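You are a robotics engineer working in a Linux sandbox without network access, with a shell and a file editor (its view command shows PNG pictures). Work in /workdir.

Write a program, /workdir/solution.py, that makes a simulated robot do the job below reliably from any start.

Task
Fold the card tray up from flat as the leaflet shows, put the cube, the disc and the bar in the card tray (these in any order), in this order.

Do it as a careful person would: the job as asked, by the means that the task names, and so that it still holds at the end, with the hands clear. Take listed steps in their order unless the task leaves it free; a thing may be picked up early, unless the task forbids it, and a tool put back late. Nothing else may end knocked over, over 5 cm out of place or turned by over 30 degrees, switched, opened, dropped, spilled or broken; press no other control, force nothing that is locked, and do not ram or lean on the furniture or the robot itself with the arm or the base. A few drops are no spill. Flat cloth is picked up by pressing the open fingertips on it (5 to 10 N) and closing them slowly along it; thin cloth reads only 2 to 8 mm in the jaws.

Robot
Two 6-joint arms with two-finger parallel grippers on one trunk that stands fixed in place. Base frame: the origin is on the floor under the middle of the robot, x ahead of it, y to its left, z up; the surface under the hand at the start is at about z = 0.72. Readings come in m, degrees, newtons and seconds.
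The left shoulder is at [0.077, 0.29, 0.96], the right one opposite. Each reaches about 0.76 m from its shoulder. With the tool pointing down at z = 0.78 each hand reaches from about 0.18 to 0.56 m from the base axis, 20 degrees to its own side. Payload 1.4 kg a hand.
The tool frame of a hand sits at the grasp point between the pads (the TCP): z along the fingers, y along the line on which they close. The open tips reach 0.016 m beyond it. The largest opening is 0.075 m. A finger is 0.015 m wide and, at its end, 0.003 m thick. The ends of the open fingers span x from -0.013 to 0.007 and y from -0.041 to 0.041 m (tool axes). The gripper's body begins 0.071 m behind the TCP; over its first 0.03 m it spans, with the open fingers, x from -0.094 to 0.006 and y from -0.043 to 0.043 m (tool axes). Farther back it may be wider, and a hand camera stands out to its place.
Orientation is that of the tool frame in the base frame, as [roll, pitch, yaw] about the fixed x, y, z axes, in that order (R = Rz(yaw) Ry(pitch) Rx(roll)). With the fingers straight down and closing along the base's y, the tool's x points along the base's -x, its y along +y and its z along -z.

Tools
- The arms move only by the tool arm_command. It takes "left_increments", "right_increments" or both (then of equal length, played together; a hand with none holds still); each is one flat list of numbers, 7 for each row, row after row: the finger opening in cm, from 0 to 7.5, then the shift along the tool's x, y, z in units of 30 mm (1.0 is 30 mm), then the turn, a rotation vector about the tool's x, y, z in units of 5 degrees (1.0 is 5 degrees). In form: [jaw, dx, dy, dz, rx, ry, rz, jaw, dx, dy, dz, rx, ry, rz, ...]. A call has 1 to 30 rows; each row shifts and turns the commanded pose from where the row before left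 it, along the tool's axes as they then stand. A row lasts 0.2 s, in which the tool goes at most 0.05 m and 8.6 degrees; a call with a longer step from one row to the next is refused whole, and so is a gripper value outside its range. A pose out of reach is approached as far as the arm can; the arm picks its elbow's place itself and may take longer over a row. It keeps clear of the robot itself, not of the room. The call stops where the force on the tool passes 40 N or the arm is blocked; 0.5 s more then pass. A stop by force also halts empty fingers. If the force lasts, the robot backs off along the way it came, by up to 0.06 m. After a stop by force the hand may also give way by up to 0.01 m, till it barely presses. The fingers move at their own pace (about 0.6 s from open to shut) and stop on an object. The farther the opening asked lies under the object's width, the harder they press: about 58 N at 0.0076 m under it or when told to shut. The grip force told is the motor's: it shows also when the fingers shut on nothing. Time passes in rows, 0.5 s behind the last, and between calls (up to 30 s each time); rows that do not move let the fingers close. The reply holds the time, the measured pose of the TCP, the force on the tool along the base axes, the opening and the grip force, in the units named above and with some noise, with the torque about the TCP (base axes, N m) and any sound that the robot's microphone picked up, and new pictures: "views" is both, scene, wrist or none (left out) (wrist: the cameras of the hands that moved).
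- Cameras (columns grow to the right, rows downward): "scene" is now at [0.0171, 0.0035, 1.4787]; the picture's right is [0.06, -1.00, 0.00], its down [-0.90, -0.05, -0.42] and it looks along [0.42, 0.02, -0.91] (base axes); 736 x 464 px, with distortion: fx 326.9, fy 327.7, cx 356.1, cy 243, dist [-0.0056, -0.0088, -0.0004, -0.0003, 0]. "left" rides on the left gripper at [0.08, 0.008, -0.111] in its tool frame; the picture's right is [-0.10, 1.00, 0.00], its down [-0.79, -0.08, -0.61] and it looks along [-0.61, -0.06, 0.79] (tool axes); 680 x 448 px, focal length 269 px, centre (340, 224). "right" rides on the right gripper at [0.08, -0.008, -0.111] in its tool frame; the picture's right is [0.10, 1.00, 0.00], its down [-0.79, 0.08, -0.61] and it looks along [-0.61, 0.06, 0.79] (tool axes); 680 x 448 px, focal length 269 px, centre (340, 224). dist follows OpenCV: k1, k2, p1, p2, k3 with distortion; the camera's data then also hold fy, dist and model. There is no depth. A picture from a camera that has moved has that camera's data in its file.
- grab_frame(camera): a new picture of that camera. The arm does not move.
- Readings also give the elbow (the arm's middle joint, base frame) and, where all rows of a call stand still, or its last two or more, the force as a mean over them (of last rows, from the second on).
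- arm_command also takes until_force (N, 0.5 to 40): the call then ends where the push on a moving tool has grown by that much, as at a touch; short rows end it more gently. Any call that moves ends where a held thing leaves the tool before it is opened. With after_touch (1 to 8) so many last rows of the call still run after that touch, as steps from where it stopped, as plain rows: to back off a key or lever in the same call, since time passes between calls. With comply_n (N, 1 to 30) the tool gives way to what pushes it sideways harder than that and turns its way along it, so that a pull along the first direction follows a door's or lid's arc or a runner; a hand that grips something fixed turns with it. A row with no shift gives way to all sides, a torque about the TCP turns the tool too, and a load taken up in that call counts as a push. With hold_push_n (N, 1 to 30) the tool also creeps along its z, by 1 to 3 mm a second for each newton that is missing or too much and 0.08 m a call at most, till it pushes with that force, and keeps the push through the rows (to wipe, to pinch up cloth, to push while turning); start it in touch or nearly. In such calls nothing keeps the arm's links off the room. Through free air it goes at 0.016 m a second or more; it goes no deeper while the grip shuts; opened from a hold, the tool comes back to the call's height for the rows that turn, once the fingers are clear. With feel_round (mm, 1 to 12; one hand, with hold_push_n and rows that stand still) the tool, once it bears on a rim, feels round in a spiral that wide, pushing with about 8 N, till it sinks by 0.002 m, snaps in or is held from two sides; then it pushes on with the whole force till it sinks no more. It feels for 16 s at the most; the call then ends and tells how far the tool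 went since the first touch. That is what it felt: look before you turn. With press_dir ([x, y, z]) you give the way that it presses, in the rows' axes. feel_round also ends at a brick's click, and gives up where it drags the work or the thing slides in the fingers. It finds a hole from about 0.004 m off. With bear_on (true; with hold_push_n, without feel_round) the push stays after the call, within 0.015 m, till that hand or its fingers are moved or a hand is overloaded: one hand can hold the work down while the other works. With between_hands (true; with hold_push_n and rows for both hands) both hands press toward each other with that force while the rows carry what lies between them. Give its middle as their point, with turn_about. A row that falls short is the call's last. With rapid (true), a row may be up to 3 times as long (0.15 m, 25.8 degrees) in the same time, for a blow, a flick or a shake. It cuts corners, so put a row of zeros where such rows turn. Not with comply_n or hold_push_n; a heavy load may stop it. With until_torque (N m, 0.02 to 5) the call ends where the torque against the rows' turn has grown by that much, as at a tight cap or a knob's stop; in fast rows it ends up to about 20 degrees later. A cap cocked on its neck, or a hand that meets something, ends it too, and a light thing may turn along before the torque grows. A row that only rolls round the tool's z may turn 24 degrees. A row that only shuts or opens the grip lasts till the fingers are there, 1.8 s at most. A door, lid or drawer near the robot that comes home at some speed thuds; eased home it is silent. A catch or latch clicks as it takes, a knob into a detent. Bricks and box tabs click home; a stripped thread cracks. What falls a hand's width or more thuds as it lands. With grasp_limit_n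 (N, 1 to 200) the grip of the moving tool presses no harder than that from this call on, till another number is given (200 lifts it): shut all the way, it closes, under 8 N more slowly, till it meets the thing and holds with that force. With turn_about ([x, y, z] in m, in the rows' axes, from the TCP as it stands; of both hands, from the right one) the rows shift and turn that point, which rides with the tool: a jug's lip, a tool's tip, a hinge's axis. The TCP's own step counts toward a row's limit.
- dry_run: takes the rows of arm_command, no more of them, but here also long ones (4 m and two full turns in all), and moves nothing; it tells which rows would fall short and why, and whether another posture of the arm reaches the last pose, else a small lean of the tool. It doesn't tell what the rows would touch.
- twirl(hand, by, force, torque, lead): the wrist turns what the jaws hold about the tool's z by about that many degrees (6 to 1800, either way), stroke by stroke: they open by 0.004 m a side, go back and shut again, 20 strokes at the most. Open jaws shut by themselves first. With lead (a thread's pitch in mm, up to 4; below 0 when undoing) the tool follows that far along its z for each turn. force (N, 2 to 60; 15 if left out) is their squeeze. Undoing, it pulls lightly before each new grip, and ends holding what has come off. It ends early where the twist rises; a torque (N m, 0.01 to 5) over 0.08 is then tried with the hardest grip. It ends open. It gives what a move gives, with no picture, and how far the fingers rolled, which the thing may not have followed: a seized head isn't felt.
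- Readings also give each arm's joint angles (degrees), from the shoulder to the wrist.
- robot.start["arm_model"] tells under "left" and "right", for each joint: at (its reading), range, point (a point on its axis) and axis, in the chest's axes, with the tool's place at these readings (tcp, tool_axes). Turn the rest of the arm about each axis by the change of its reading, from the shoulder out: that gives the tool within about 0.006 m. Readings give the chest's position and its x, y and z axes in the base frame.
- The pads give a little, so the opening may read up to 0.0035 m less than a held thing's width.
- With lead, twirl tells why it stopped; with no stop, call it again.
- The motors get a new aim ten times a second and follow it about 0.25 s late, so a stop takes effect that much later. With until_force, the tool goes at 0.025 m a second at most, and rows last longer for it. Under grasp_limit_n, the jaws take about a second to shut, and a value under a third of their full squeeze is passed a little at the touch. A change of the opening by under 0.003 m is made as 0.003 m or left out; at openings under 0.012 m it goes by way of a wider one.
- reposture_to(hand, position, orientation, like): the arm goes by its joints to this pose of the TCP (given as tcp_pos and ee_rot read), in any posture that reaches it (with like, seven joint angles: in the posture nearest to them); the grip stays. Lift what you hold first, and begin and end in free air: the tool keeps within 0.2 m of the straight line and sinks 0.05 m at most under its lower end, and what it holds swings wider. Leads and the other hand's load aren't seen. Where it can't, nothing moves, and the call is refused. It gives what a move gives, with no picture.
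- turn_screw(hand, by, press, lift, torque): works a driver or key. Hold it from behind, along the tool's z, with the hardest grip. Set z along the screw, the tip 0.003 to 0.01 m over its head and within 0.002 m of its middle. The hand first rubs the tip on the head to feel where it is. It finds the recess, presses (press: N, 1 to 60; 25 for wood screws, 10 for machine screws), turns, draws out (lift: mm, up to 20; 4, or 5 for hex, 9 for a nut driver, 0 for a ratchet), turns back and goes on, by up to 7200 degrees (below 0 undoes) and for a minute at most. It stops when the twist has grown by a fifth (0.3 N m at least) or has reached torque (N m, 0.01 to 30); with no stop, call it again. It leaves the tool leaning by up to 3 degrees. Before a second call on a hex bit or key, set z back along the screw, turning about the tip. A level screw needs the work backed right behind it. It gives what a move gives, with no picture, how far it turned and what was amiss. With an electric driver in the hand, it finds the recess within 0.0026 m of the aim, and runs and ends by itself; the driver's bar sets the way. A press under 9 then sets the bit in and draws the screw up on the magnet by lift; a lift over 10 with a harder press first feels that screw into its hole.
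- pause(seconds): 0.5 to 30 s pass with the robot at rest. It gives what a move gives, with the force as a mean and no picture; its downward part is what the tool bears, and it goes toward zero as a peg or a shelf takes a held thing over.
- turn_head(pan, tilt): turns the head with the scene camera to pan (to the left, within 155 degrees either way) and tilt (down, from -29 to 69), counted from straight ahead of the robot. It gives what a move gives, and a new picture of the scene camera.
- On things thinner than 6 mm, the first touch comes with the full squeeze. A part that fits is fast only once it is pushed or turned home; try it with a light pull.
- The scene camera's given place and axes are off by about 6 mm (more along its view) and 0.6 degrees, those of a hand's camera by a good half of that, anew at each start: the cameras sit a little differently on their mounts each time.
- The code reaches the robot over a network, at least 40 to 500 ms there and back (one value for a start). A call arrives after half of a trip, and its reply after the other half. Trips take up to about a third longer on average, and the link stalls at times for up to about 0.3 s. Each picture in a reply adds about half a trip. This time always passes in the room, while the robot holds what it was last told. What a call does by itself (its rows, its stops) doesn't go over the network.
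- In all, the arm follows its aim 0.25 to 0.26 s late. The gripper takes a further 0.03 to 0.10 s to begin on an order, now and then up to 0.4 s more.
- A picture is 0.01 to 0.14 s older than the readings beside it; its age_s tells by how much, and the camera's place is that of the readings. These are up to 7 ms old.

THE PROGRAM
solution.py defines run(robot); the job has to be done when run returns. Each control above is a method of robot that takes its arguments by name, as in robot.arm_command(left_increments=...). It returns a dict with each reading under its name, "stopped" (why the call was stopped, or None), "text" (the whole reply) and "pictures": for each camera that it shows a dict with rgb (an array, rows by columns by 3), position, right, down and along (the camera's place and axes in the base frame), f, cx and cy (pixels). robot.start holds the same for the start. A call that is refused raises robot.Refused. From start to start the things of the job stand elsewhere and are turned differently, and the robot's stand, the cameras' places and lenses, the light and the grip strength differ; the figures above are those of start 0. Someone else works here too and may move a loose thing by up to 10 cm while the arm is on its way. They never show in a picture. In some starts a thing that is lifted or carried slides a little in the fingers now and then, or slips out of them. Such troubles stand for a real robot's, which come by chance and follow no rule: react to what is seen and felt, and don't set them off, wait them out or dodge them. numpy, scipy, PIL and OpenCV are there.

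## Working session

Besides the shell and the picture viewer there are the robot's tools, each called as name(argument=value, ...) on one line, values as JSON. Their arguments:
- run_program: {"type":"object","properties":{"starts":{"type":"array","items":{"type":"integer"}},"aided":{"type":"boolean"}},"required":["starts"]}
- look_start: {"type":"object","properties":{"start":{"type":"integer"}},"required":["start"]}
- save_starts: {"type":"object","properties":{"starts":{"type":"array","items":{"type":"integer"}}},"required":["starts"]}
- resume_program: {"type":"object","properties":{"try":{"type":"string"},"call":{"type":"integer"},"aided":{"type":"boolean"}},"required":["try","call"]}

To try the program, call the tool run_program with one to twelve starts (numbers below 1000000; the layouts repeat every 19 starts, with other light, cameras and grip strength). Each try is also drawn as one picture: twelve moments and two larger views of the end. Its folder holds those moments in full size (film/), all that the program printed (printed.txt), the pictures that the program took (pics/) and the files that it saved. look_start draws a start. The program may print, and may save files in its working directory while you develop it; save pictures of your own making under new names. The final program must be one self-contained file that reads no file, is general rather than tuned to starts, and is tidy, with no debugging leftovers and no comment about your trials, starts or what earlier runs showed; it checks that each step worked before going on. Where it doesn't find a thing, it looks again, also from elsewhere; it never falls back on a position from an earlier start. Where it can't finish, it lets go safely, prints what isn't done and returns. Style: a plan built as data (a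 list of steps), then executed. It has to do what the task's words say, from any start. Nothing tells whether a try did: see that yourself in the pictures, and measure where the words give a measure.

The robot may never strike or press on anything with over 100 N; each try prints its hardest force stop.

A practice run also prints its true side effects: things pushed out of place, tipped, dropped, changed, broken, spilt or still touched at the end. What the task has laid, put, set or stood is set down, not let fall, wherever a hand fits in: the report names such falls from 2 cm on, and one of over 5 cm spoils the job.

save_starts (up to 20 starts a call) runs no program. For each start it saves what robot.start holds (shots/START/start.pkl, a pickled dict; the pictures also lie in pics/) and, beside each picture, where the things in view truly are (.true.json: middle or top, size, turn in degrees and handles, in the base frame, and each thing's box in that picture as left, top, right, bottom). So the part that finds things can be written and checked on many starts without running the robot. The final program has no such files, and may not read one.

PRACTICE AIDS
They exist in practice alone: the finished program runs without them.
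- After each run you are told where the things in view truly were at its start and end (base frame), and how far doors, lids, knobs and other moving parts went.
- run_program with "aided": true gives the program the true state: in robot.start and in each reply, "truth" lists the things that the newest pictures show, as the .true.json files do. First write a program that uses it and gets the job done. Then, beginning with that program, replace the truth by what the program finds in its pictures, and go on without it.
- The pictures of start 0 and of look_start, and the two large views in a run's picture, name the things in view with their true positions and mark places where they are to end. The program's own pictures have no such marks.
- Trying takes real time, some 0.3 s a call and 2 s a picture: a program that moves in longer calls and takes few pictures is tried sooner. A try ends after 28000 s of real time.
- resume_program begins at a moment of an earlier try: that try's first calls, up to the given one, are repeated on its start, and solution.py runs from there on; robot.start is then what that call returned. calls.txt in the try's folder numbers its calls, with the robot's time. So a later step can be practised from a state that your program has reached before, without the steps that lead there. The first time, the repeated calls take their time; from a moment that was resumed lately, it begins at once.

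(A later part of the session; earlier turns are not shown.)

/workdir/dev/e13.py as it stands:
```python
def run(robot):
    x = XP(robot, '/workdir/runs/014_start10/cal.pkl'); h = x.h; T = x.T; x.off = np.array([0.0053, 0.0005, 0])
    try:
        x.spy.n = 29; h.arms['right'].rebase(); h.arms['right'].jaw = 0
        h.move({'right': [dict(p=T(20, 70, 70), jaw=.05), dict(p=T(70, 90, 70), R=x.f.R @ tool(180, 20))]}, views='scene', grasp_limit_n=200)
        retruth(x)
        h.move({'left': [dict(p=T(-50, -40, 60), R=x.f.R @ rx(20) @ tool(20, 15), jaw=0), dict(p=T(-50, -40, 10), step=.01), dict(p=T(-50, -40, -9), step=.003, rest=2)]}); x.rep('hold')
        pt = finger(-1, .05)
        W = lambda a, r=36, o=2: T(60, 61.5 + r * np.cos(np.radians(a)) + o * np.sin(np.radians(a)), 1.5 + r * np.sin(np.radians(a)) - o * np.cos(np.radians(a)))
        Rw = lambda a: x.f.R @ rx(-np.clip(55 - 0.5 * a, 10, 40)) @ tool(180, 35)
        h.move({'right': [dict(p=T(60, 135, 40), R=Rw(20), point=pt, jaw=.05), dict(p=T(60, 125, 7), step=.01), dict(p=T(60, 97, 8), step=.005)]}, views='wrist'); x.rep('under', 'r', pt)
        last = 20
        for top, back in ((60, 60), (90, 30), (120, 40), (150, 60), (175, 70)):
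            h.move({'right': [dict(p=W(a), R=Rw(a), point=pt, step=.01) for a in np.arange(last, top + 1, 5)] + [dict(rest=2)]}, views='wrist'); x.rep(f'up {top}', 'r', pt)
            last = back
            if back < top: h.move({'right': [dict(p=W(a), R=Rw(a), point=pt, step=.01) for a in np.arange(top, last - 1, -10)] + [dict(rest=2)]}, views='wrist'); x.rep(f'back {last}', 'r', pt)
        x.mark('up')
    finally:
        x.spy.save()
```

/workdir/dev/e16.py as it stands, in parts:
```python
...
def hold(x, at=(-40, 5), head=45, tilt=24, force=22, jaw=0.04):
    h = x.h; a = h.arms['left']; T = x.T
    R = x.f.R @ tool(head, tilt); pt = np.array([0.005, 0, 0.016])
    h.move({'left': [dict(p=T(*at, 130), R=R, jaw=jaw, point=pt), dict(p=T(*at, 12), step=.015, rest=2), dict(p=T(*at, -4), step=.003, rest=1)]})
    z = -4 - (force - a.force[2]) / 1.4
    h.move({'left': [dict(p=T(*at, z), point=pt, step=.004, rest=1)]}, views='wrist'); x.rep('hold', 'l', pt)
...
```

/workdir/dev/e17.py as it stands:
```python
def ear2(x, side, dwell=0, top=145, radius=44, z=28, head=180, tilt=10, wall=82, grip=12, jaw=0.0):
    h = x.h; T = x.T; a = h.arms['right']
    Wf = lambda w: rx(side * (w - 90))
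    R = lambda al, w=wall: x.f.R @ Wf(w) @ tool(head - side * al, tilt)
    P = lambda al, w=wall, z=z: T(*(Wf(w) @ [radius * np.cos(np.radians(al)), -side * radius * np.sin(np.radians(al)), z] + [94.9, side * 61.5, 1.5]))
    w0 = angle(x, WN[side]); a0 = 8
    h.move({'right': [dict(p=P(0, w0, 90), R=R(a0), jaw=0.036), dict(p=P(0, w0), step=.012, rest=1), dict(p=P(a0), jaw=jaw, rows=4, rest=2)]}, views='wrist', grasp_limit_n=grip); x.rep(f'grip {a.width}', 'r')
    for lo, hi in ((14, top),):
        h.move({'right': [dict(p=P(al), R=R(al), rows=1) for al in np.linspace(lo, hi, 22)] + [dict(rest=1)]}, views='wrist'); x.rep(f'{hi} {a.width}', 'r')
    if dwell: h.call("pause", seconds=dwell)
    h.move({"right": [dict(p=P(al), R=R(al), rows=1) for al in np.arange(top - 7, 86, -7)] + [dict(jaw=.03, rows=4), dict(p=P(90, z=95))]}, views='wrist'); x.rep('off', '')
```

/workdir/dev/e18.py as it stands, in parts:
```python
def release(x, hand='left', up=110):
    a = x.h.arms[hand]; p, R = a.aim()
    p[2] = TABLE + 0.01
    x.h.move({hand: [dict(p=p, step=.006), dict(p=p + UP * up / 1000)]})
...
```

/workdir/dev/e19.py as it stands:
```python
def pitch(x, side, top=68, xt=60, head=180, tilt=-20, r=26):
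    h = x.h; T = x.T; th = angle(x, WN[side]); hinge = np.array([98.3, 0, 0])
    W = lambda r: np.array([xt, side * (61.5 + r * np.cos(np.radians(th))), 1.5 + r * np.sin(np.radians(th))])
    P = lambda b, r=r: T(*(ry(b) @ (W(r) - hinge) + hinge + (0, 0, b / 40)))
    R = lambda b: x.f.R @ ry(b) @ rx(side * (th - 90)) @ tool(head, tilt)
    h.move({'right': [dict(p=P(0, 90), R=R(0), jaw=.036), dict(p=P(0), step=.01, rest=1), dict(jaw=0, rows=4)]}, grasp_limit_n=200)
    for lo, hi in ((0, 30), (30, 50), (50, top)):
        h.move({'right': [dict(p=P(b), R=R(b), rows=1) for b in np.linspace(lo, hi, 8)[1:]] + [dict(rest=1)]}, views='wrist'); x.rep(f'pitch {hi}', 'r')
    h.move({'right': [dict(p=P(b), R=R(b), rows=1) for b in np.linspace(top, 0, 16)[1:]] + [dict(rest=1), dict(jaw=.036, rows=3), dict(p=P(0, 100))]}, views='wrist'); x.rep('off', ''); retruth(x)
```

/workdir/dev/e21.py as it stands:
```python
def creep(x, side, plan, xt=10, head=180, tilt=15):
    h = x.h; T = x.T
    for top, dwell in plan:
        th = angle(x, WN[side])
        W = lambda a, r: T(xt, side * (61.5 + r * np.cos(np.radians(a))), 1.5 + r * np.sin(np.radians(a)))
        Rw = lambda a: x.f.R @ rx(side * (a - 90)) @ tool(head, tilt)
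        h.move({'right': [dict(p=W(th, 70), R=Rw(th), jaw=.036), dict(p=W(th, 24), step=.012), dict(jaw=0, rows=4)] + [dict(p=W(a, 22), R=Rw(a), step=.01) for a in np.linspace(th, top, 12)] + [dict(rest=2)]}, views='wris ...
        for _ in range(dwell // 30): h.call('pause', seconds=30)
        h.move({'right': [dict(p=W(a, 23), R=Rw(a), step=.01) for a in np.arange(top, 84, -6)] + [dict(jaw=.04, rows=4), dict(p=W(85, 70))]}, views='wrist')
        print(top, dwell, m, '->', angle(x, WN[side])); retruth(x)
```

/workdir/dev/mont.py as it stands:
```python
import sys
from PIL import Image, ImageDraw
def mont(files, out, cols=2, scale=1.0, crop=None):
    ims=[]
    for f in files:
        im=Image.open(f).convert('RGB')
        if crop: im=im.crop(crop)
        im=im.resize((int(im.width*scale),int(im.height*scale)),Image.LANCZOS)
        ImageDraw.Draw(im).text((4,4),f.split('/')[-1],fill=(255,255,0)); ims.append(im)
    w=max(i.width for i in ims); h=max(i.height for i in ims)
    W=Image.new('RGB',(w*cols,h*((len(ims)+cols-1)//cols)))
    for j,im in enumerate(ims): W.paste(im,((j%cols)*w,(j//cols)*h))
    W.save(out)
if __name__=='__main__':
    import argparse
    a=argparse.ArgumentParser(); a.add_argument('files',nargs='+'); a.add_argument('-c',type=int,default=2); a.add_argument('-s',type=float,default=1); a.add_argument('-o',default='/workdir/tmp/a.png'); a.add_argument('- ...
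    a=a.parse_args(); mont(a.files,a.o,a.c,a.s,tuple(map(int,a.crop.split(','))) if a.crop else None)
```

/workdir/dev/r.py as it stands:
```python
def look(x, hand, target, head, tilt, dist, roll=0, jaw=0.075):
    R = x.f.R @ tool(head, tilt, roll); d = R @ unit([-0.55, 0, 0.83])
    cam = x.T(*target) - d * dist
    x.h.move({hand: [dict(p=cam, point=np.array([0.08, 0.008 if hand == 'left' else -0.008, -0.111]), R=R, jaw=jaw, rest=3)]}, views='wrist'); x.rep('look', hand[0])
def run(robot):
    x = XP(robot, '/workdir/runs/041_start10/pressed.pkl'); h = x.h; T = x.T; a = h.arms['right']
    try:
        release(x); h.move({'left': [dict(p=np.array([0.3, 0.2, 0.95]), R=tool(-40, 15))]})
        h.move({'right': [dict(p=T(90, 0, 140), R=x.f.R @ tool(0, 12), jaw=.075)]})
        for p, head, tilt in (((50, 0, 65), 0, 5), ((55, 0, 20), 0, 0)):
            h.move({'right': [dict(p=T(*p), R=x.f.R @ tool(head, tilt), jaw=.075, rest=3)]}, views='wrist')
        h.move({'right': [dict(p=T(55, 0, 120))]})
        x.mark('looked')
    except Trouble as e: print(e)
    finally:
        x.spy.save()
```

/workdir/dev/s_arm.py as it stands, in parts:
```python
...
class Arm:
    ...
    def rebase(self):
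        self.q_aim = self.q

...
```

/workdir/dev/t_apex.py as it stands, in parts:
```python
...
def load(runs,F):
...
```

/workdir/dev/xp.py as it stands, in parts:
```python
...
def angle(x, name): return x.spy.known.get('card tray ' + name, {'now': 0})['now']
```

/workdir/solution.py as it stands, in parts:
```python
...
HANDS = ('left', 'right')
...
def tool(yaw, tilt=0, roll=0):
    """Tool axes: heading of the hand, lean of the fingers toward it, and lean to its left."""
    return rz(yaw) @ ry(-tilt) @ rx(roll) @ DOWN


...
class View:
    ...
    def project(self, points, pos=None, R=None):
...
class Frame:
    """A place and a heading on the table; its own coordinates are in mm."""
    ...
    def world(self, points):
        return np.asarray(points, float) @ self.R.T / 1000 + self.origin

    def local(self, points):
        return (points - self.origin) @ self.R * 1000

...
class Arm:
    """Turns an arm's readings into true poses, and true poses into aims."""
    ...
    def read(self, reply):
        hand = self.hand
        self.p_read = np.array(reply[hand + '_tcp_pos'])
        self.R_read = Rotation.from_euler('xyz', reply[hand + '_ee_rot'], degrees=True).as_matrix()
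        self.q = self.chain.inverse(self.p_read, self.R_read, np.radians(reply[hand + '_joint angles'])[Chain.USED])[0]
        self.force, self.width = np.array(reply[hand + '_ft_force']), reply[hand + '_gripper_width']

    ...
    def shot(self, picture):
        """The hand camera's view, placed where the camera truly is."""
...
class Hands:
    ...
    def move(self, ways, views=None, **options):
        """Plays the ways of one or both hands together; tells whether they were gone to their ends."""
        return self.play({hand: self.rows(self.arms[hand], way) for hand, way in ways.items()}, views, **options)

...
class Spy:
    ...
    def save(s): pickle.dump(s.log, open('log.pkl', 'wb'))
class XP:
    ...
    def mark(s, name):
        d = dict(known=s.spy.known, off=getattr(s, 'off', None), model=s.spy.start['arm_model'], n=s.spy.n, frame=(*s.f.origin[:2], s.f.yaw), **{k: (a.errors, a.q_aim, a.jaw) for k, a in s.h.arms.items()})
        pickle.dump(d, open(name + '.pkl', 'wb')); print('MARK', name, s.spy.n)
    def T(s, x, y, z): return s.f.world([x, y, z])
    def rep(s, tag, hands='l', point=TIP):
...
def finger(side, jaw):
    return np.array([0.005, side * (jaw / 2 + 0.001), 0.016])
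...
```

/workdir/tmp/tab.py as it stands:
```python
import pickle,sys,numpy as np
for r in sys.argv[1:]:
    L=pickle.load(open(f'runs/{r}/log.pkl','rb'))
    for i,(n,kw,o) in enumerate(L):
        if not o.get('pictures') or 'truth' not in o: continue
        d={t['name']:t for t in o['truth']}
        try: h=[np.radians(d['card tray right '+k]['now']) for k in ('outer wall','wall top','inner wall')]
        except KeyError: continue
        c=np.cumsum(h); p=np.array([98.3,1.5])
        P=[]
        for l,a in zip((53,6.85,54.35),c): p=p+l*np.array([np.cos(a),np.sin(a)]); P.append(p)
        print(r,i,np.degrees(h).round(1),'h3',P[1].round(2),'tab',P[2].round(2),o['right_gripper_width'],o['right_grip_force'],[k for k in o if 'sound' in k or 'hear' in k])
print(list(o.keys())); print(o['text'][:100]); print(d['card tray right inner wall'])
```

resume_program(try="041_start10", call=96, aided=true)

```text
start 10: the program ran to its end; ended at 476 s after 2 calls; force stops 0; side effects: none; picture: runs/043_start10/film.png
truly, at the start (base frame, m): card tray middle [0.384, -0.102, 0.721], turned -132.0 degrees; cube middle [0.686, -0.085, 0.736], turned 31.0 degrees; card tray inside top [0.387, -0.105, 0.723], turned -132.0 degrees; disc middle [0.667, 0.176, 0.73], turned -100.0 degrees; bar middle [0.578, 0.119, 0.729], turned -167.0 degrees; card tray left front ear middle [0.402, 0.047, 0.721], turned to 0.0 degrees (shut 90.0, open 0.0); card tray right outer wall middle [0.3, -0.195, 0.721], turned to 0.0 degrees (shut 90.0, open 0.0); card tray right front ear middle [0.238, -0.134, 0.721], turned to 0.0 degrees (shut 90.0, open 0.0); card tray right wall top middle [0.28, -0.217, 0.721], turned to 0.0 degrees (shut 90.0, open 0.0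); card tray right inner wall middle [0.261, -0.239, 0.721], turned to 0.0 degrees (shut 90.0, open 0.0); card tray front wall middle [0.319, -0.043, 0.721], turned to 0.0 degrees (shut 90.0, open 0.0); card tray right back ear middle [0.367, -0.251, 0.721], turned to 0.0 degrees (shut 90.0, open 0.0); card tray back wall middle [0.45, -0.161, 0.721], turned to 0.0 degrees (shut 90.0, open 0.0); card tray left outer wall middle [0.468, -0.009, 0.721], turned to 0.0 degrees (shut 90.0, open 0.0); card tray left wall top middle [0.488, 0.013, 0.721], turned to 0.0 degrees (shut 90.0, open 0.0); card tray left inner wall middle [0.508, 0.035, 0.721], turned to 0.0 degrees (shut 90.0, open 0.0)
truly, at the end (base frame, m): card tray middle [0.411, -0.126, 0.721], turned -105.0 degrees; cube middle [0.686, -0.085, 0.736], turned 31.0 degrees; card tray inside top [0.415, -0.127, 0.723], turned -105.0 degrees; disc middle [0.667, 0.176, 0.73], turned -100.0 degrees; bar middle [0.578, 0.119, 0.729], turned -167.0 degrees; card tray right wall top middle [0.385, -0.218, 0.776], turned to 69.9 degrees (shut 90.0, open 0.0); card tray right inner wall middle [0.387, -0.213, 0.751], turned to 106.8 degrees (shut 90.0, open 0.0); card tray right outer wall middle [0.385, -0.221, 0.748], turned to 89.6 degrees (shut 90.0, open 0.0); card tray right front ear middle [0.351, -0.208, 0.748], turned to 89.5 degrees (shut 90.0, open 0.0); card tray right back ear middle [0.421, -0.228, 0.75], turned to 89.5 degrees (shut 90.0, open 0.0); card tray front wall middle [0.351, -0.109, 0.748], turned to 87.7 degrees (shut 90.0, open 0.0); card tray back wall middle [0.473, -0.143, 0.748], turned to 83.8 degrees (shut 90.0, open 0.0); card tray left front ear middle [0.378, 0.009, 0.747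], turned to -12.3 degrees (shut 90.0, open 0.0); card tray left back ear middle [0.506, -0.026, 0.747], turned to -1.0 degrees (shut 90.0, open 0.0); card tray left outer wall middle [0.444, -0.006, 0.722], turned to 0.6 degrees (shut 90.0, open 0.0); card tray left wall top middle [0.452, 0.023, 0.722], turned to 0.5 degrees (shut 90.0, open 0.0)
truly, parts that move: card tray left front ear turns from 90 (shut) to 0 (open) degrees: 0 at the start, -12.3 to 0 on the way, -12.3 at the end; card tray right outer wall turns from 90 (shut) to 0 (open) degrees: 0 at the start, 0 to 89.6 on the way, 89.6 at the end; card tray right front ear turns from 90 (shut) to 0 (open) degrees: 0 at the start, 0 to 89.5 on the way, 89.5 at the end; card tray right wall top turns from 90 (shut) to 0 (open) degrees: 0 at the start, 0 to 69.9 on the way, 69.9 at the end; card tray right inner wall turns from 90 (shut) to 0 (open) degrees: 0 at the start, 0 to 106.9 on the way, 106.8 at the end; card tray front wall turns from 90 (shut) to 0 (open) degrees: 0 at the start, 0 to 87.7 on the way, 87.7 at the end; card tray right back ear turns from 90 (shut) to 0 (open) degrees: 0 at the start, 0 to 89.5 on the way, 89.5 at the end; card tray back wall turns from 90 (shut) to 0 (open) degrees: 0 at the start, 0 to 83.8 on the way, 83.8 at the end
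the right hand cannot reach [ 0.4 -0.2  0.9]
```

```bash
cd /workdir/dev; sed -i 's/R=x.f.R @ tool(0, 12), jaw=.075/R=x.f.R @ tool(20, 12), jaw=.075/; s/(((50, 0, 65), 0, 5), ((55, 0, 20), 0, 0))/(((50, 0, 65), 20, 5), ((55, 0, 20), 20, 0))/' r.py
./mk.sh e15.py e16.py e17.py e18.py e19.py e20.py e21.py e22.py r.py
cat > fake.py <<'EOF'
"""dev: runs solution.run against a kinematic stand-in (no physics), to catch reach errors and typos"""
import sys,pickle,numpy as np,os
from scipy.spatial.transform import Rotation as Ro
src=open('/workdir/solution.py').read(); S={}; exec(compile(src,'solution.py','exec'),S)
L=pickle.load(open(f'/workdir/runs/{sys.argv[1]}/log.pkl','rb')); k=int(sys.argv[2]) if len(sys.argv)>2 else -1
last=dict(L[k][2]); 
for _,_,o in L[:k if k>0 else None][::-1]:
    if 'truth' in o and o.get('pictures'): last.setdefault('truth',o['truth']); break
class Robot:
    start=dict(last, arm_model=L[0][2]['arm_model']); Refused=RuntimeError
    def __getattr__(s,n): return lambda **kw: dict(last,stopped=None,text='')
os.chdir('/workdir/tmp'); S['run'](Robot())
EOF
python fake.py 041_start10 | tail -5
```

```text
MARK looked 102
```

resume_program(try="041_start10", call=96, aided=true)

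```text
start 10: the program ran to its end; ended at 485 s after 6 calls; force stops 0; side effects: none; picture: runs/044_start10/film.png
truly, at the start (base frame, m): card tray middle [0.384, -0.102, 0.721], turned -132.0 degrees; cube middle [0.686, -0.085, 0.736], turned 31.0 degrees; card tray inside top [0.387, -0.105, 0.723], turned -132.0 degrees; disc middle [0.667, 0.176, 0.73], turned -100.0 degrees; bar middle [0.578, 0.119, 0.729], turned -167.0 degrees; card tray left front ear middle [0.402, 0.047, 0.721], turned to 0.0 degrees (shut 90.0, open 0.0); card tray right outer wall middle [0.3, -0.195, 0.721], turned to 0.0 degrees (shut 90.0, open 0.0); card tray right front ear middle [0.238, -0.134, 0.721], turned to 0.0 degrees (shut 90.0, open 0.0); card tray right wall top middle [0.28, -0.217, 0.721], turned to 0.0 degrees (shut 90.0, open 0.0); card tray right inner wall middle [0.261, -0.239, 0.721], turned to 0.0 degrees (shut 90.0, open 0.0); card tray front wall middle [0.319, -0.043, 0.721], turned to 0.0 degrees (shut 90.0, open 0.0); card tray right back ear middle [0.367, -0.251, 0.721], turned to 0.0 degrees (shut 90.0, open 0.0); card tray back wall middle [0.45, -0.161, 0.721], turned to 0.0 degrees (shut 90.0, open 0.0); card tray left outer wall middle [0.468, -0.009, 0.721], turned to 0.0 degrees (shut 90.0, open 0.0); card tray left wall top middle [0.488, 0.013, 0.721], turned to 0.0 degrees (shut 90.0, open 0.0); card tray left inner wall middle [0.508, 0.035, 0.721], turned to 0.0 degrees (shut 90.0, open 0.0)
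truly, at the end (base frame, m): card tray middle [0.411, -0.127, 0.721], turned -105.0 degrees; cube middle [0.686, -0.085, 0.736], turned 31.0 degrees; card tray inside top [0.415, -0.128, 0.723], turned -105.0 degrees; disc middle [0.667, 0.176, 0.73], turned -100.0 degrees; bar middle [0.578, 0.119, 0.729], turned -167.0 degrees; card tray right wall top middle [0.386, -0.219, 0.776], turned to 70.3 degrees (shut 90.0, open 0.0); card tray right inner wall middle [0.387, -0.214, 0.751], turned to 106.5 degrees (shut 90.0, open 0.0); card tray right outer wall middle [0.385, -0.222, 0.748], turned to 89.6 degrees (shut 90.0, open 0.0); card tray right back ear middle [0.422, -0.228, 0.75], turned to 89.5 degrees (shut 90.0, open 0.0); card tray right front ear middle [0.352, -0.209, 0.748], turned to 89.5 degrees (shut 90.0, open 0.0); card tray front wall middle [0.351, -0.11, 0.748], turned to 87.7 degrees (shut 90.0, open 0.0); card tray back wall middle [0.473, -0.144, 0.748], turned to 83.8 degrees (shut 90.0, open 0.0); card tray left front ear middle [0.377, 0.008, 0.746], turned to -12.2 degrees (shut 90.0, open 0.0); card tray left back ear middle [0.506, -0.026, 0.747], turned to -1.0 degrees (shut 90.0, open 0.0); card tray left outer wall middle [0.444, -0.006, 0.722], turned to 0.5 degrees (shut 90.0, open 0.0); card tray left wall top middle [0.452, 0.023, 0.722], turned to 0.5 degrees (shut 90.0, open 0.0)
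truly, parts that move: card tray left front ear turns from 90 (shut) to 0 (open) degrees: 0 at the start, -12.3 to 0 on the way, -12.2 at the end; card tray right outer wall turns from 90 (shut) to 0 (open) degrees: 0 at the start, 0 to 89.6 on the way, 89.6 at the end; card tray right front ear turns from 90 (shut) to 0 (open) degrees: 0 at the start, 0 to 89.5 on the way, 89.5 at the end; card tray right wall top turns from 90 (shut) to 0 (open) degrees: 0 at the start, 0 to 70.7 on the way, 70.3 at the end; card tray right inner wall turns from 90 (shut) to 0 (open) degrees: 0 at the start, 0 to 106.9 on the way, 106.5 at the end; card tray front wall turns from 90 (shut) to 0 (open) degrees: 0 at the start, 0 to 87.7 on the way, 87.7 at the end; card tray right back ear turns from 90 (shut) to 0 (open) degrees: 0 at the start, 0 to 89.5 on the way, 89.5 at the end; card tray back wall turns from 90 (shut) to 0 (open) degrees: 0 at the start, 0 to 83.8 on the way, 83.8 at the end
MARK looked 102
```

```bash
cd /workdir; ls runs/044_start10/pics; python dev/mont.py $(ls runs/044_start10/pics/*right.png | tail -2) -c 1 -s 2.6 --crop 60,100,620,330
```

```text
138_right.json
138_right.png
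142_right.json
142_right.png
143_right.json
143_right.png
```

View /workdir/tmp/a.png

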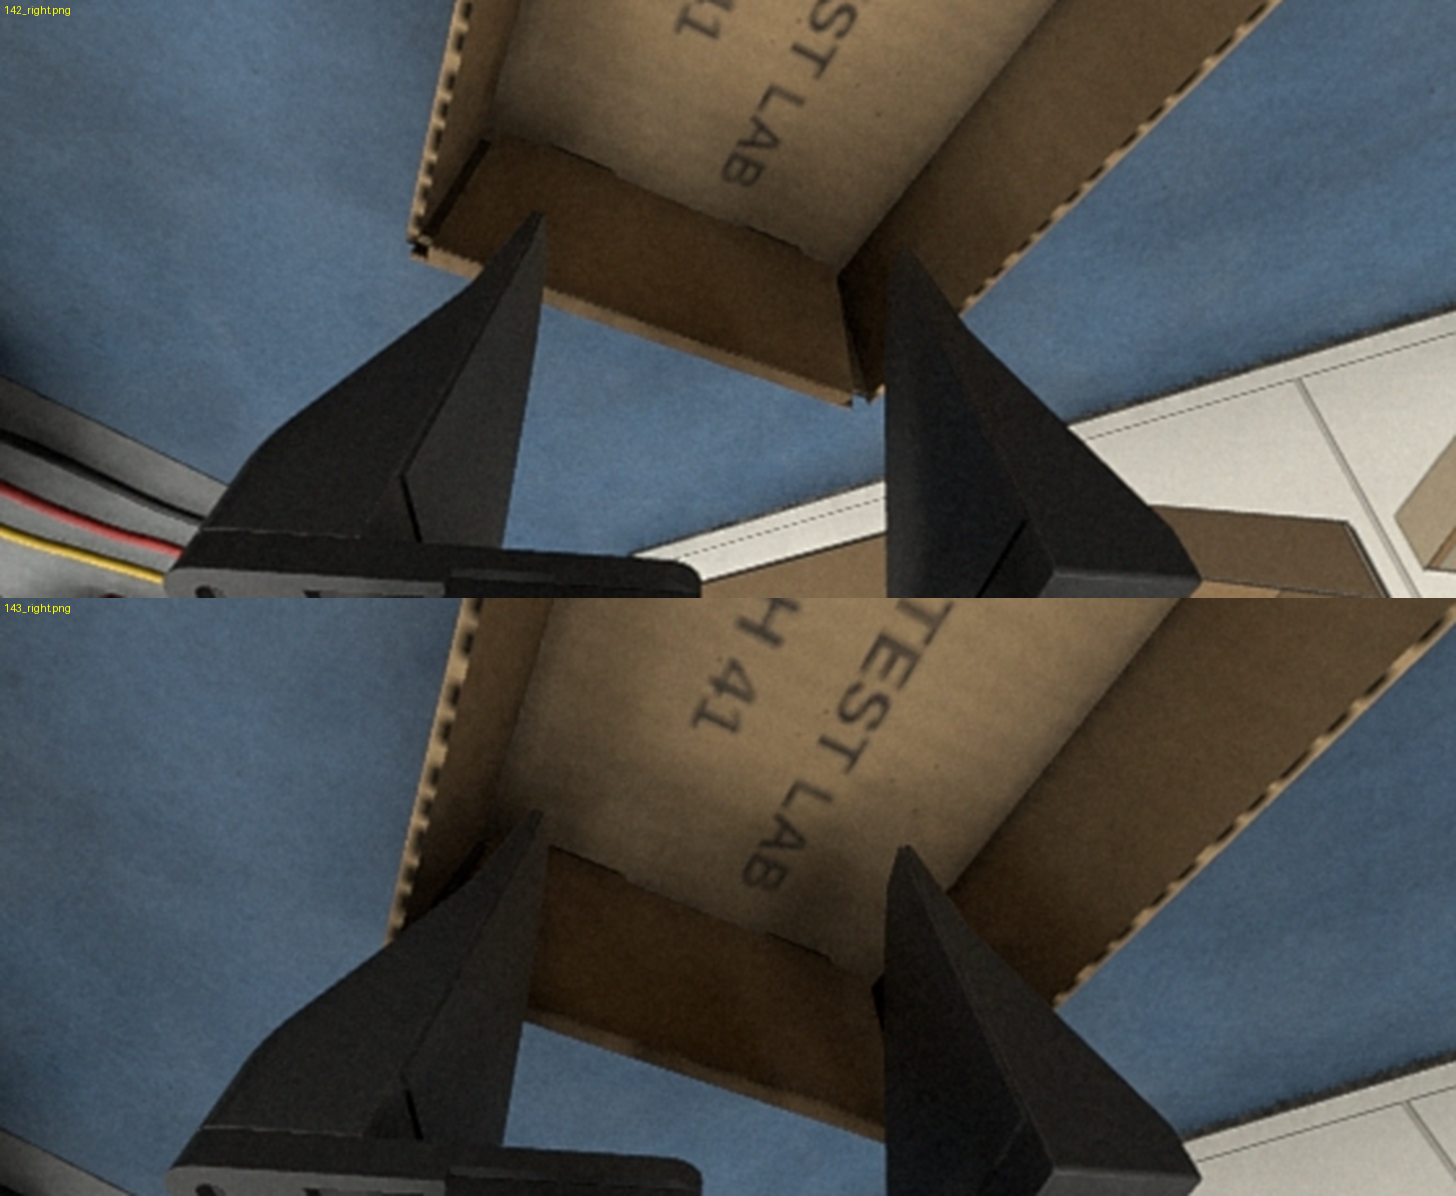

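```bash
cd /workdir; cat > tmp/slot.py <<'EOF'
import pickle,numpy as np,cv2
exec(open('/workdir/solution.py').read())
L=pickle.load(open('runs/014_start10/log.pkl','rb')); d=pickle.load(open('runs/014_start10/cal.pkl','rb'))
f=Frame(*d['frame']); out=[]
for n,kw,o in L[1:18]:
    for hand in HANDS:
        if hand in o.get('pictures',{}):
            a=Arm(L[0][2],hand); a.errors=d[hand][0]; a.read(o); v=a.shot(o['pictures'][hand])
            for sx in (1,-1):
                X,Y=np.meshgrid(np.arange(75,110,.2)*sx,np.arange(-55,55,.2))
                uv=v.project(f.world(np.stack([X,Y,X*0+3],-1))).astype(np.float32)
                im=cv2.remap(v.rgb,uv[...,0],uv[...,1],cv2.INTER_CUBIC)
                sc=np.linalg.norm(uv[0,-1]-uv[0,0])
                if sc>42 and im.mean()>50:
                    im=np.clip(im*1.5,0,255).astype(np.uint8).copy()
                    for xx in range(80,110,5): cv2.line(im,(int((xx-75)*5),270),(int((xx-75)*5),285 if xx%10==0 else 277),(255,255,0),1)
                    cv2.putText(im,str(f.local(v.pos).round().astype(int)*[sx,1,1]),(0,12),0,.45,(255,255,0),1)
                    out.append(im)
print(len(out)); cv2.imwrite('tmp/a.png',np.hstack(out[:8])[...,::-1])
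EOF
python tmp/slot.py
```

```text
15
```

View /workdir/tmp/a.png

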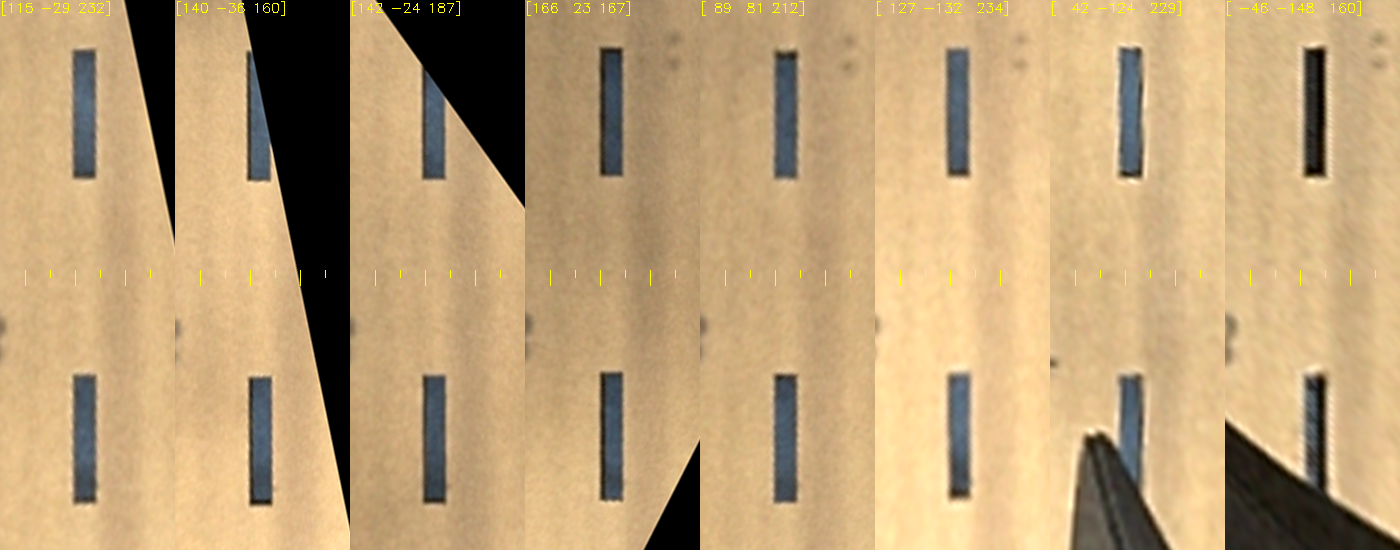

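```bash
cd /workdir/dev
cat > r.py <<'EOF'
def run(robot):
    x = XP(robot, '/workdir/runs/040_start10/end1.pkl'); h = x.h; T = x.T; a = h.arms['right']
    def go(tag, legs, **o):
        h.move({'right': legs + [dict(rest=1)]}, views='wrist', **o); x.rep(f'{tag} {a.width} {h.reply["right_grip_force"]}', 'r', finger(1, a.width))
    try:
        R = x.f.R @ tool(90, 12)
        go('down', [dict(p=T(95, -5, 13), R=R, jaw=.035, step=.012)])
        go('shut', [dict(jaw=0, rows=4, rest=4)], grasp_limit_n=12)
        go('ease', [dict(jaw=0, rows=4)], grasp_limit_n=6)
        go('ease', [dict(jaw=0, rows=4)], grasp_limit_n=3)
        go('drag', [dict(p=T(95, -5, 7), rows=4)])
        go('drag', [dict(p=T(95, -5, 3), rows=4)], grasp_limit_n=20)
        go('off', [dict(jaw=.035, rows=4), dict(p=T(95, -5, 110))])
        x.mark('end1')
    except Trouble as e: print(e)
    finally:
        x.spy.save()
EOF
./mk.sh e15.py e16.py e17.py e18.py e19.py e20.py e21.py e22.py r.py;python fake.py 040_start10 | tail -1
```

```text
MARK end1 96
```

resume_program(try="040_start10", call=89, aided=true)

```text
start 10: the program ran to its end; ended at 476 s after 7 calls; force stops 0; side effects: lab tray is still touched; picture: runs/045_start10/film.png
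truly, at the start (base frame, m): card tray middle [0.384, -0.102, 0.721], turned -132.0 degrees; cube middle [0.686, -0.085, 0.736], turned 31.0 degrees; card tray inside top [0.387, -0.105, 0.723], turned -132.0 degrees; disc middle [0.667, 0.176, 0.73], turned -100.0 degrees; bar middle [0.578, 0.119, 0.729], turned -167.0 degrees; card tray left front ear middle [0.402, 0.047, 0.721], turned to 0.0 degrees (shut 90.0, open 0.0); card tray right outer wall middle [0.3, -0.195, 0.721], turned to 0.0 degrees (shut 90.0, open 0.0); card tray right front ear middle [0.238, -0.134, 0.721], turned to 0.0 degrees (shut 90.0, open 0.0); card tray right wall top middle [0.28, -0.217, 0.721], turned to 0.0 degrees (shut 90.0, open 0.0); card tray right inner wall middle [0.261, -0.239, 0.721], turned to 0.0 degrees (shut 90.0, open 0.0); card tray front wall middle [0.319, -0.043, 0.721], turned to 0.0 degrees (shut 90.0, open 0.0); card tray right back ear middle [0.367, -0.251, 0.721], turned to 0.0 degrees (shut 90.0, open 0.0); card tray back wall middle [0.45, -0.161, 0.721], turned to 0.0 degrees (shut 90.0, open 0.0); card tray left outer wall middle [0.468, -0.009, 0.721], turned to 0.0 degrees (shut 90.0, open 0.0); card tray left wall top middle [0.488, 0.013, 0.721], turned to 0.0 degrees (shut 90.0, open 0.0); card tray left inner wall middle [0.508, 0.035, 0.721], turned to 0.0 degrees (shut 90.0, open 0.0)
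truly, at the end (base frame, m): card tray middle [0.411, -0.126, 0.721], turned -105.0 degrees; cube middle [0.686, -0.085, 0.736], turned 31.0 degrees; card tray inside top [0.415, -0.127, 0.723], turned -105.0 degrees; disc middle [0.667, 0.176, 0.73], turned -100.0 degrees; card tray left outer wall middle [0.445, -0.005, 0.722], turned to 0.6 degrees (shut 90.0, open 0.0); card tray right wall top middle [0.386, -0.217, 0.776], turned to 69.6 degrees (shut 90.0, open 0.0); card tray front wall middle [0.35, -0.109, 0.748], turned to 86.8 degrees (shut 90.0, open 0.0); card tray back wall middle [0.473, -0.143, 0.748], turned to 83.7 degrees (shut 90.0, open 0.0); card tray left back ear middle [0.506, -0.025, 0.747], turned to -1.0 degrees (shut 90.0, open 0.0); card tray left front ear middle [0.377, 0.01, 0.746], turned to -12.2 degrees (shut 90.0, open 0.0); card tray right inner wall middle [0.387, -0.214, 0.751], turned to 108.8 degrees (shut 90.0, open 0.0); card tray left wall top middle [0.453, 0.024, 0.722], turned to 0.5 degrees (shut 90.0, open 0.0); card tray right outer wall middle [0.385, -0.22, 0.748], turned to 89.8 degrees (shut 90.0, open 0.0); card tray right front ear middle [0.351, -0.208, 0.748], turned to 89.6 degrees (shut 90.0, open 0.0); card tray right back ear middle [0.422, -0.227, 0.75], turned to 89.5 degrees (shut 90.0, open 0.0); card tray left inner wall middle [0.46, 0.052, 0.723], turned to -0.0 degrees (shut 90.0, open 0.0)
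truly, parts that move: card tray left front ear turns from 90 (shut) to 0 (open) degrees: 0 at the start, -12.3 to 0 on the way, -12.2 at the end; card tray right outer wall turns from 90 (shut) to 0 (open) degrees: 0 at the start, 0 to 90.4 on the way, 89.8 at the end; card tray right front ear turns from 90 (shut) to 0 (open) degrees: 0 at the start, 0 to 89.8 on the way, 89.6 at the end; card tray right wall top turns from 90 (shut) to 0 (open) degrees: 0 at the start, 0 to 70.4 on the way, 69.6 at the end; card tray right inner wall turns from 90 (shut) to 0 (open) degrees: 0 at the start, 0 to 110 on the way, 108.8 at the end; card tray front wall turns from 90 (shut) to 0 (open) degrees: 0 at the start, 0 to 87.7 on the way, 86.8 at the end; card tray right back ear turns from 90 (shut) to 0 (open) degrees: 0 at the start, 0 to 89.8 on the way, 89.5 at the end; card tray back wall turns from 90 (shut) to 0 (open) degrees: 0 at the start, 0 to 83.8 on the way, 83.7 at the end
 90 down 0.0353 0.1: r aim [76.3 -7.  12.6] at [75.1 -7.7 15.2] F [-0.5 -0.3  3. ] | bw=84 fw=88 lfe=-12 rbe=90 rfe=90 riw=107 row=90 rwt=70 tray [0.7 1.2 1. ] 0 0
 91 shut 0.0091 7.6: r aim [89.4 -7.  12.6] at [89.3 -6.2 14. ] F [ 1.9 -2.8  1.9] | bw=84 fw=87 lfe=-12 rbe=90 rfe=90 riw=110 row=90 rwt=70 tray [0.7 1.2 1. ] -1 0
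 92 ease 0.0091 8.1: r aim [89.4 -7.  12.6] at [89.3 -6.2 14. ] F [ 1.4 -1.8  2.2] | bw=84 fw=87 lfe=-12 rbe=90 rfe=90 riw=110 row=90 rwt=70 tray [0.7 1.2 1. ] -1 0
 93 ease 0.0088 34.6: r aim [89.6 -7.  12.6] at [89.5 -6.1 14. ] F [ 1.7 -2.   3.1] | bw=84 fw=87 lfe=-12 rbe=90 rfe=90 riw=110 row=90 rwt=70 tray [0.7 1.2 1. ] -1 0
 94 drag 0.0088 34.0: r aim [89.6 -7.   6.6] at [89.7 -7.  12.6] F [ 1.5 -2.6 14.8] | bw=84 fw=87 lfe=-12 rbe=90 rfe=90 riw=110 row=90 rwt=70 tray [0.7 1.2 1. ] -1 0
 95 drag 0.0088 34.2: r aim [89.6 -7.   2.6] at [89.8 -7.3 11.6] F [ 3.1 -4.8 28.3] | bw=84 fw=87 lfe=-12 rbe=90 rfe=90 riw=110 row=90 rwt=70 tray [0.7 1.2 1. ] -1 0
 96 off 0.0347 0.2: r aim [ 76.7  -7.  109.6] at [ 76.7  -5.5 107.9] F [ 0.7 -0.1 -2.8] | bw=84 fw=87 lfe=-12 rbe=90 rfe=90 riw=109 row=90 rwt=70 tray [0.7 1.2 1. ] 0 0
MARK end1 96
```

```bash
cd /workdir; python tmp/tab.py 045_start10 | head -8; python - <<'EOF'
import pickle
for r in ('040_start10','045_start10'):
  for n,kw,o in pickle.load(open(f'runs/{r}/log.pkl','rb')):
    if 'truth' in o: print({''.join(w[0] for w in t['name'].split()[2:]):t['now'] for t in o['truth'] if 'now' in t and 'left' not in t['name']})
EOF
```

```text
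045_start10 0 [ 89.7  69.8 107.2] h3 [92.16 56.9 ] tab [89.03  2.64] 0.0353 0.1 []
045_start10 1 [ 89.7  69.8 107.1] h3 [92.16 56.9 ] tab [88.94  2.64] 0.0353 0.1 []
045_start10 2 [ 90.   70.2 109.9] h3 [91.85 56.82] tab [91.95  2.47] 0.0091 7.6 []
045_start10 3 [ 90.   70.2 109.9] h3 [91.85 56.82] tab [91.95  2.47] 0.0091 8.1 []
045_start10 4 [ 90.   70.1 110. ] h3 [91.86 56.83] tab [91.95  2.48] 0.0088 34.6 []
045_start10 5 [ 90.1  70.1 110. ] h3 [91.76 56.82] tab [91.95  2.47] 0.0088 34.0 []
045_start10 6 [ 90.4  70.4 109.7] h3 [91.46 56.75] tab [91.94  2.4 ] 0.0088 34.2 []
045_start10 7 [ 89.8  69.6 108.9] h3 [92.07 56.91] tab [90.46  2.58] 0.0347 0.2 []
{'fw': 87.7, 'bw': 83.7, 'riw': 1.4, 'rwt': 1.3, 'rfe': 89.9, 'rbe': 89.8}
{'riw': 12.7, 'rwt': 22.6, 'row': 90.5, 'rfe': 90.1, 'rbe': 90.3, 'fw': 87.7, 'bw': 83.7}
{'rwt': 94.6, 'riw': 15.6, 'row': 90.5, 'rfe': 90.2, 'rbe': 90.2, 'fw': 87.7, 'bw': 85.2}
{'riw': 52.7, 'row': 88.6, 'rwt': 98.3, 'rfe': 89.4, 'rbe': 89.5, 'fw': 87.7, 'bw': 86.1}
{'riw': 81.6, 'row': 89.6, 'rwt': 83.1, 'rfe': 90.0, 'rbe': 89.7, 'fw': 87.7, 'bw': 84.1}
{'row': 89.6, 'riw': 106.2, 'rwt': 69.9, 'rfe': 89.5, 'rbe': 89.5, 'fw': 87.7, 'bw': 83.8}
{'row': 90.0, 'riw': 110.9, 'rwt': 69.2, 'rfe': 89.6, 'rbe': 89.6, 'fw': 87.7, 'bw': 83.8}
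{'row': 89.7, 'riw': 107.2, 'rwt': 69.8, 'rfe': 89.5, 'rbe': 89.5, 'fw': 87.7, 'bw': 83.8}
{'row': 89.7, 'riw': 107.2, 'rwt': 69.8, 'rfe': 89.5, 'rbe': 89.5, 'fw': 87.7, 'bw': 83.8}
{'rwt': 69.8, 'fw': 87.7, 'bw': 83.8, 'riw': 107.2, 'row': 89.7, 'rfe': 89.5, 'rbe': 89.5}
{'rwt': 69.8, 'fw': 87.7, 'bw': 83.8, 'riw': 107.2, 'row': 89.7, 'rfe': 89.5, 'rbe': 89.5}
{'riw': 107.1, 'row': 89.7, 'rwt': 69.8, 'rfe': 89.5, 'rbe': 89.5, 'fw': 87.7, 'bw': 83.8}
{'riw': 109.9, 'row': 90.0, 'rwt': 70.2, 'rfe': 89.6, 'rbe': 89.6, 'fw': 86.8, 'bw': 83.8}
{'riw': 109.9, 'row': 90.0, 'rwt': 70.2, 'rfe': 89.6, 'rbe': 89.6, 'fw': 86.8, 'bw': 83.8}
{'riw': 110.0, 'row': 90.0, 'rwt': 70.1, 'rfe': 89.6, 'rbe': 89.6, 'fw': 86.8, 'bw': 83.8}
{'riw': 110.0, 'row': 90.1, 'rwt': 70.1, 'rfe': 89.7, 'rbe': 89.7, 'fw': 86.8, 'bw': 83.8}
{'riw': 109.7, 'row': 90.4, 'rwt': 70.4, 'rfe': 89.8, 'rbe': 89.8, 'fw': 86.8, 'bw': 83.8}
{'rwt': 69.6, 'fw': 86.8, 'bw': 83.7, 'riw': 108.9, 'row': 89.8, 'rfe': 89.6, 'rbe': 89.5}
```

```bash
cd /workdir/dev; cat >> xp.py <<'EOF'
def tab(x, end='right'):
    c = np.cumsum([np.radians(angle(x, f'{end} {k}')) for k in ('outer wall', 'wall top', 'inner wall')])
    return np.round([98.3 + np.cos(c) @ [53, 6.85, 54.35], 1.5 + np.sin(c) @ [53, 6.85, 54.35]], 2).tolist()
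EOF
cat > r.py <<'EOF'
def run(robot):
    x = XP(robot, '/workdir/runs/040_start10/end1.pkl'); h = x.h; T = x.T; a = h.arms['right']
    def go(tag, legs, **o):
        h.move({'right': legs + [dict(rest=1)]}, views='wrist', **o); x.rep(f'{tag} {tab(x)}', 'r', finger(1, a.width))
    try:
        R = x.f.R @ tool(90, 12); pt = finger(1, .03)
        go('down', [dict(p=T(82, -5, 16), point=pt, R=R, jaw=.03, step=.012)], grasp_limit_n=200)
        for X, Z in ((89, 15), (93, 13), (97, 11), (101, 9), (105, 7), (105, 3), (95, 3), (85, 6)):
            go('push', [dict(p=T(X, -5, Z), point=pt, rows=6)])
        go('off', [dict(p=T(80, -5, 110), point=pt)])
        x.mark('end1')
    except Trouble as e: print(e)
    finally:
        x.spy.save()
EOF
./mk.sh e15.py e16.py e17.py e18.py e19.py e20.py e21.py e22.py r.py;python fake.py 040_start10 | tail -1
```

```text
MARK end1 99
```

resume_program(try="040_start10", call=89, aided=true)

```text
start 10: the program ran to its end; ended at 482 s after 10 calls; force stops 0; side effects: none; picture: runs/046_start10/film.png
truly, at the start (base frame, m): card tray middle [0.384, -0.102, 0.721], turned -132.0 degrees; cube middle [0.686, -0.085, 0.736], turned 31.0 degrees; card tray inside top [0.387, -0.105, 0.723], turned -132.0 degrees; disc middle [0.667, 0.176, 0.73], turned -100.0 degrees; bar middle [0.578, 0.119, 0.729], turned -167.0 degrees; card tray left front ear middle [0.402, 0.047, 0.721], turned to 0.0 degrees (shut 90.0, open 0.0); card tray right outer wall middle [0.3, -0.195, 0.721], turned to 0.0 degrees (shut 90.0, open 0.0); card tray right front ear middle [0.238, -0.134, 0.721], turned to 0.0 degrees (shut 90.0, open 0.0); card tray right wall top middle [0.28, -0.217, 0.721], turned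 to 0.0 degrees (shut 90.0, open 0.0); card tray right inner wall middle [0.261, -0.239, 0.721], turned to 0.0 degrees (shut 90.0, open 0.0); card tray front wall middle [0.319, -0.043, 0.721], turned to 0.0 degrees (shut 90.0, open 0.0); card tray right back ear middle [0.367, -0.251, 0.721], turned to 0.0 degrees (shut 90.0, open 0.0); card tray back wall middle [0.45, -0.161, 0.721], turned to 0.0 degrees (shut 90.0, open 0.0); card tray left outer wall middle [0.468, -0.009, 0.721], turned to 0.0 degrees (shut 90.0, open 0.0); card tray left wall top middle [0.488, 0.013, 0.721], turned to 0.0 degrees (shut 90.0, open 0.0); card tray left inner wall middle [0.508, 0.035, 0.721], turned to 0.0 degrees (shut 90.0, open 0.0)
truly, at the end (base frame, m): card tray middle [0.408, -0.142, 0.721], turned -104.0 degrees; cube middle [0.686, -0.085, 0.736], turned 31.0 degrees; card tray inside top [0.412, -0.143, 0.723], turned -104.0 degrees; disc middle [0.667, 0.176, 0.73], turned -100.0 degrees; card tray left outer wall middle [0.437, -0.021, 0.722], turned to 0.9 degrees (shut 90.0, open 0.0); card tray right inner wall middle [0.384, -0.244, 0.776], turned to 61.5 degrees (shut 90.0, open 0.0); card tray left back ear middle [0.5, -0.039, 0.747], turned to -0.9 degrees (shut 90.0, open 0.0); card tray left wall top middle [0.444, 0.008, 0.722], turned to 1.3 degrees (shut 90.0, open 0.0); card tray left front ear middle [0.37, -0.008, 0.746], turned to -12.2 degrees (shut 90.0, open 0.0); card tray right wall top middle [0.377, -0.269, 0.766], turned to 53.7 degrees (shut 90.0, open 0.0); card tray back wall middle [0.471, -0.158, 0.748], turned to 83.7 degrees (shut 90.0, open 0.0); card tray front wall middle [0.347, -0.128, 0.748], turned to 87.7 degrees (shut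 90.0, open 0.0); card tray right front ear middle [0.351, -0.227, 0.748], turned to 89.5 degrees (shut 90.0, open 0.0); card tray right back ear middle [0.422, -0.244, 0.75], turned to 88.6 degrees (shut 90.0, open 0.0); card tray right outer wall middle [0.381, -0.254, 0.742], turned to 51.4 degrees (shut 90.0, open 0.0); card tray left inner wall middle [0.451, 0.037, 0.724], turned to -0.0 degrees (shut 90.0, open 0.0)
truly, parts that move: card tray left front ear turns from 90 (shut) to 0 (open) degrees: 0 at the start, -12.3 to 0 on the way, -12.2 at the end; card tray right outer wall turns from 90 (shut) to 0 (open) degrees: 0 at the start, 0 to 89.7 on the way, 51.4 at the end; card tray right front ear turns from 90 (shut) to 0 (open) degrees: 0 at the start, 0 to 89.5 on the way, 89.5 at the end; card tray right wall top turns from 90 (shut) to 0 (open) degrees: 0 at the start, 0 to 77.9 on the way, 53.7 at the end; card tray right inner wall turns from 90 (shut) to 0 (open) degrees: 0 at the start, 0 to 107.2 on the way, 61.5 at the end; card tray front wall turns from 90 (shut) to 0 (open) degrees: 0 at the start, 0 to 87.7 on the way, 87.7 at the end; card tray right back ear turns from 90 (shut) to 0 (open) degrees: 0 at the start, 0 to 89.5 on the way, 88.6 at the end; card tray back wall turns from 90 (shut) to 0 (open) degrees: 0 at the start, 0 to 83.8 on the way, 83.7 at the end
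 90 down [88.94, 2.64]: r aim [81.8 -5.  16. ] at [80.3 -6.  19.1] F [-1.2 -0.8  3. ] | bw=84 fw=88 lfe=-12 rbe=90 rfe=90 riw=107 row=90 rwt=70 tray [0.7 1.2 1. ] 0 0
 91 push [88.94, 2.64]: r aim [88.8 -5.  15. ] at [88.9 -6.4 16. ] F [-1.5  0.6 -0.2] | bw=84 fw=88 lfe=-12 rbe=90 rfe=90 riw=107 row=90 rwt=70 tray [0.7 1.2 1. ] 0 0
 92 push [88.84, 2.65]: r aim [92.8 -5.  13. ] at [89.6 -6.  14.7] F [-2.4  1.7 -0.1] | bw=84 fw=88 lfe=-12 rbe=90 rfe=90 riw=107 row=90 rwt=70 tray [0.7 1.2 1. ] 0 0
 93 push [76.19, 5.25]: r aim [96.8 -5.  11. ] at [93.4 -5.6 12.6] F [-1.   1.6  1.8] | bw=84 fw=88 lfe=-12 rbe=89 rfe=89 riw=92 row=88 rwt=72 tray [15.3  1.   1. ] 0 0
 94 push [77.88, 4.31]: r aim [100.8  -5.    9. ] at [97.7 -5.4 11. ] F [-3.   2.9  0.3] | bw=84 fw=88 lfe=-12 rbe=89 rfe=89 riw=91 row=89 rwt=74 tray [18.4  0.8  1. ] 1 0
 95 push [79.92, 3.46]: r aim [104.8  -5.    7. ] at [101.3  -5.    9.5] F [-1.4 -0.9  2.9] | bw=84 fw=88 lfe=-12 rbe=89 rfe=89 riw=91 row=89 rwt=76 tray [20.4  1.3  1. ] 1 0
 96 push [81.07, 2.95]: r aim [104.8  -5.    3. ] at [101.9  -5.3   5.9] F [-1.7  0.1  3.5] | bw=84 fw=88 lfe=-12 rbe=89 rfe=89 riw=91 row=89 rwt=78 tray [20.4  1.3  1. ] 1 0
 97 push [72.39, 6.18]: r aim [94.8 -5.   3. ] at [91.7 -5.2  6.1] F [ 1.9 -2.8  2.5] | bw=84 fw=88 lfe=-12 rbe=89 rfe=89 riw=83 row=88 rwt=76 tray [20.4  1.3  1. ] 1 0
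 98 push [70.84, 7.24]: r aim [85.1 -5.   6. ] at [88.8 -6.5  7.7] F [ 4.1 -4.3  0.9] | bw=84 fw=88 lfe=-12 rbe=89 rfe=89 riw=84 row=88 rwt=74 tray [20.4  1.3  2. ] 1 0
 99 off [76.71, 62.13]: r aim [ 80.2  -5.  110. ] at [ 81.   -6.8 107.8] F [ 0.7  0.4 -3. ] | bw=84 fw=88 lfe=-12 rbe=89 rfe=90 riw=62 row=51 rwt=54 tray [16.9  2.5  1. ] 1 0
MARK end1 99
```

```bash
cd /workdir; python - <<'EOF'
import pickle
for r in ('040_start10',):
  for n,kw,o in pickle.load(open(f'runs/{r}/log.pkl','rb')):
    print(o['left_ft_force'],o['left_tcp_pos'],o['stopped'])
EOF
cd dev; python - <<'EOF'
s=open('r.py').read()
s=s.replace("        R = x.f.R @ tool(90, 12); pt","        h.arms['left'].rebase(); release(x, up=20); hold(x, at=(-55, 0), head=20, tilt=29, force=26)\n        R = x.f.R @ tool(90, 12); pt")
open('r.py','w').write(s)
EOF
./mk.sh e15.py e16.py e17.py e18.py e19.py e20.py e21.py e22.py r.py;python fake.py 040_start10 | tail -1
```

```text
[-4.8, 6.7, 22.8] [0.4208, -0.0734, 0.7409] None
[-4.9, 7.3, 21.7] [0.421, -0.0737, 0.741] None
[-4.2, 6.6, 22.6] [0.4211, -0.0739, 0.741] None
[-3.7, 7.4, 24.0] [0.4207, -0.0742, 0.741] None
[-1.7, 1.6, 7.3] [0.4219, -0.0743, 0.744] stopped in row 4 (right hand): the held thing left the tool; the commanded pose is now the measured one
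[-0.8, 0.8, 1.9] [0.4224, -0.0744, 0.7451] stopped in row 4 (right hand): the held thing left the tool; the commanded pose is now the measured one
[-0.3, 1.2, 1.6] [0.4226, -0.0744, 0.7452] None
[-0.8, 0.2, 1.5] [0.4226, -0.0745, 0.7453] None
[0.2, 0.6, 1.0] [0.4226, -0.0745, 0.7453] None
[0.0, 0.4, 1.1] [0.4226, -0.0746, 0.7453] None
MARK end1 102
```

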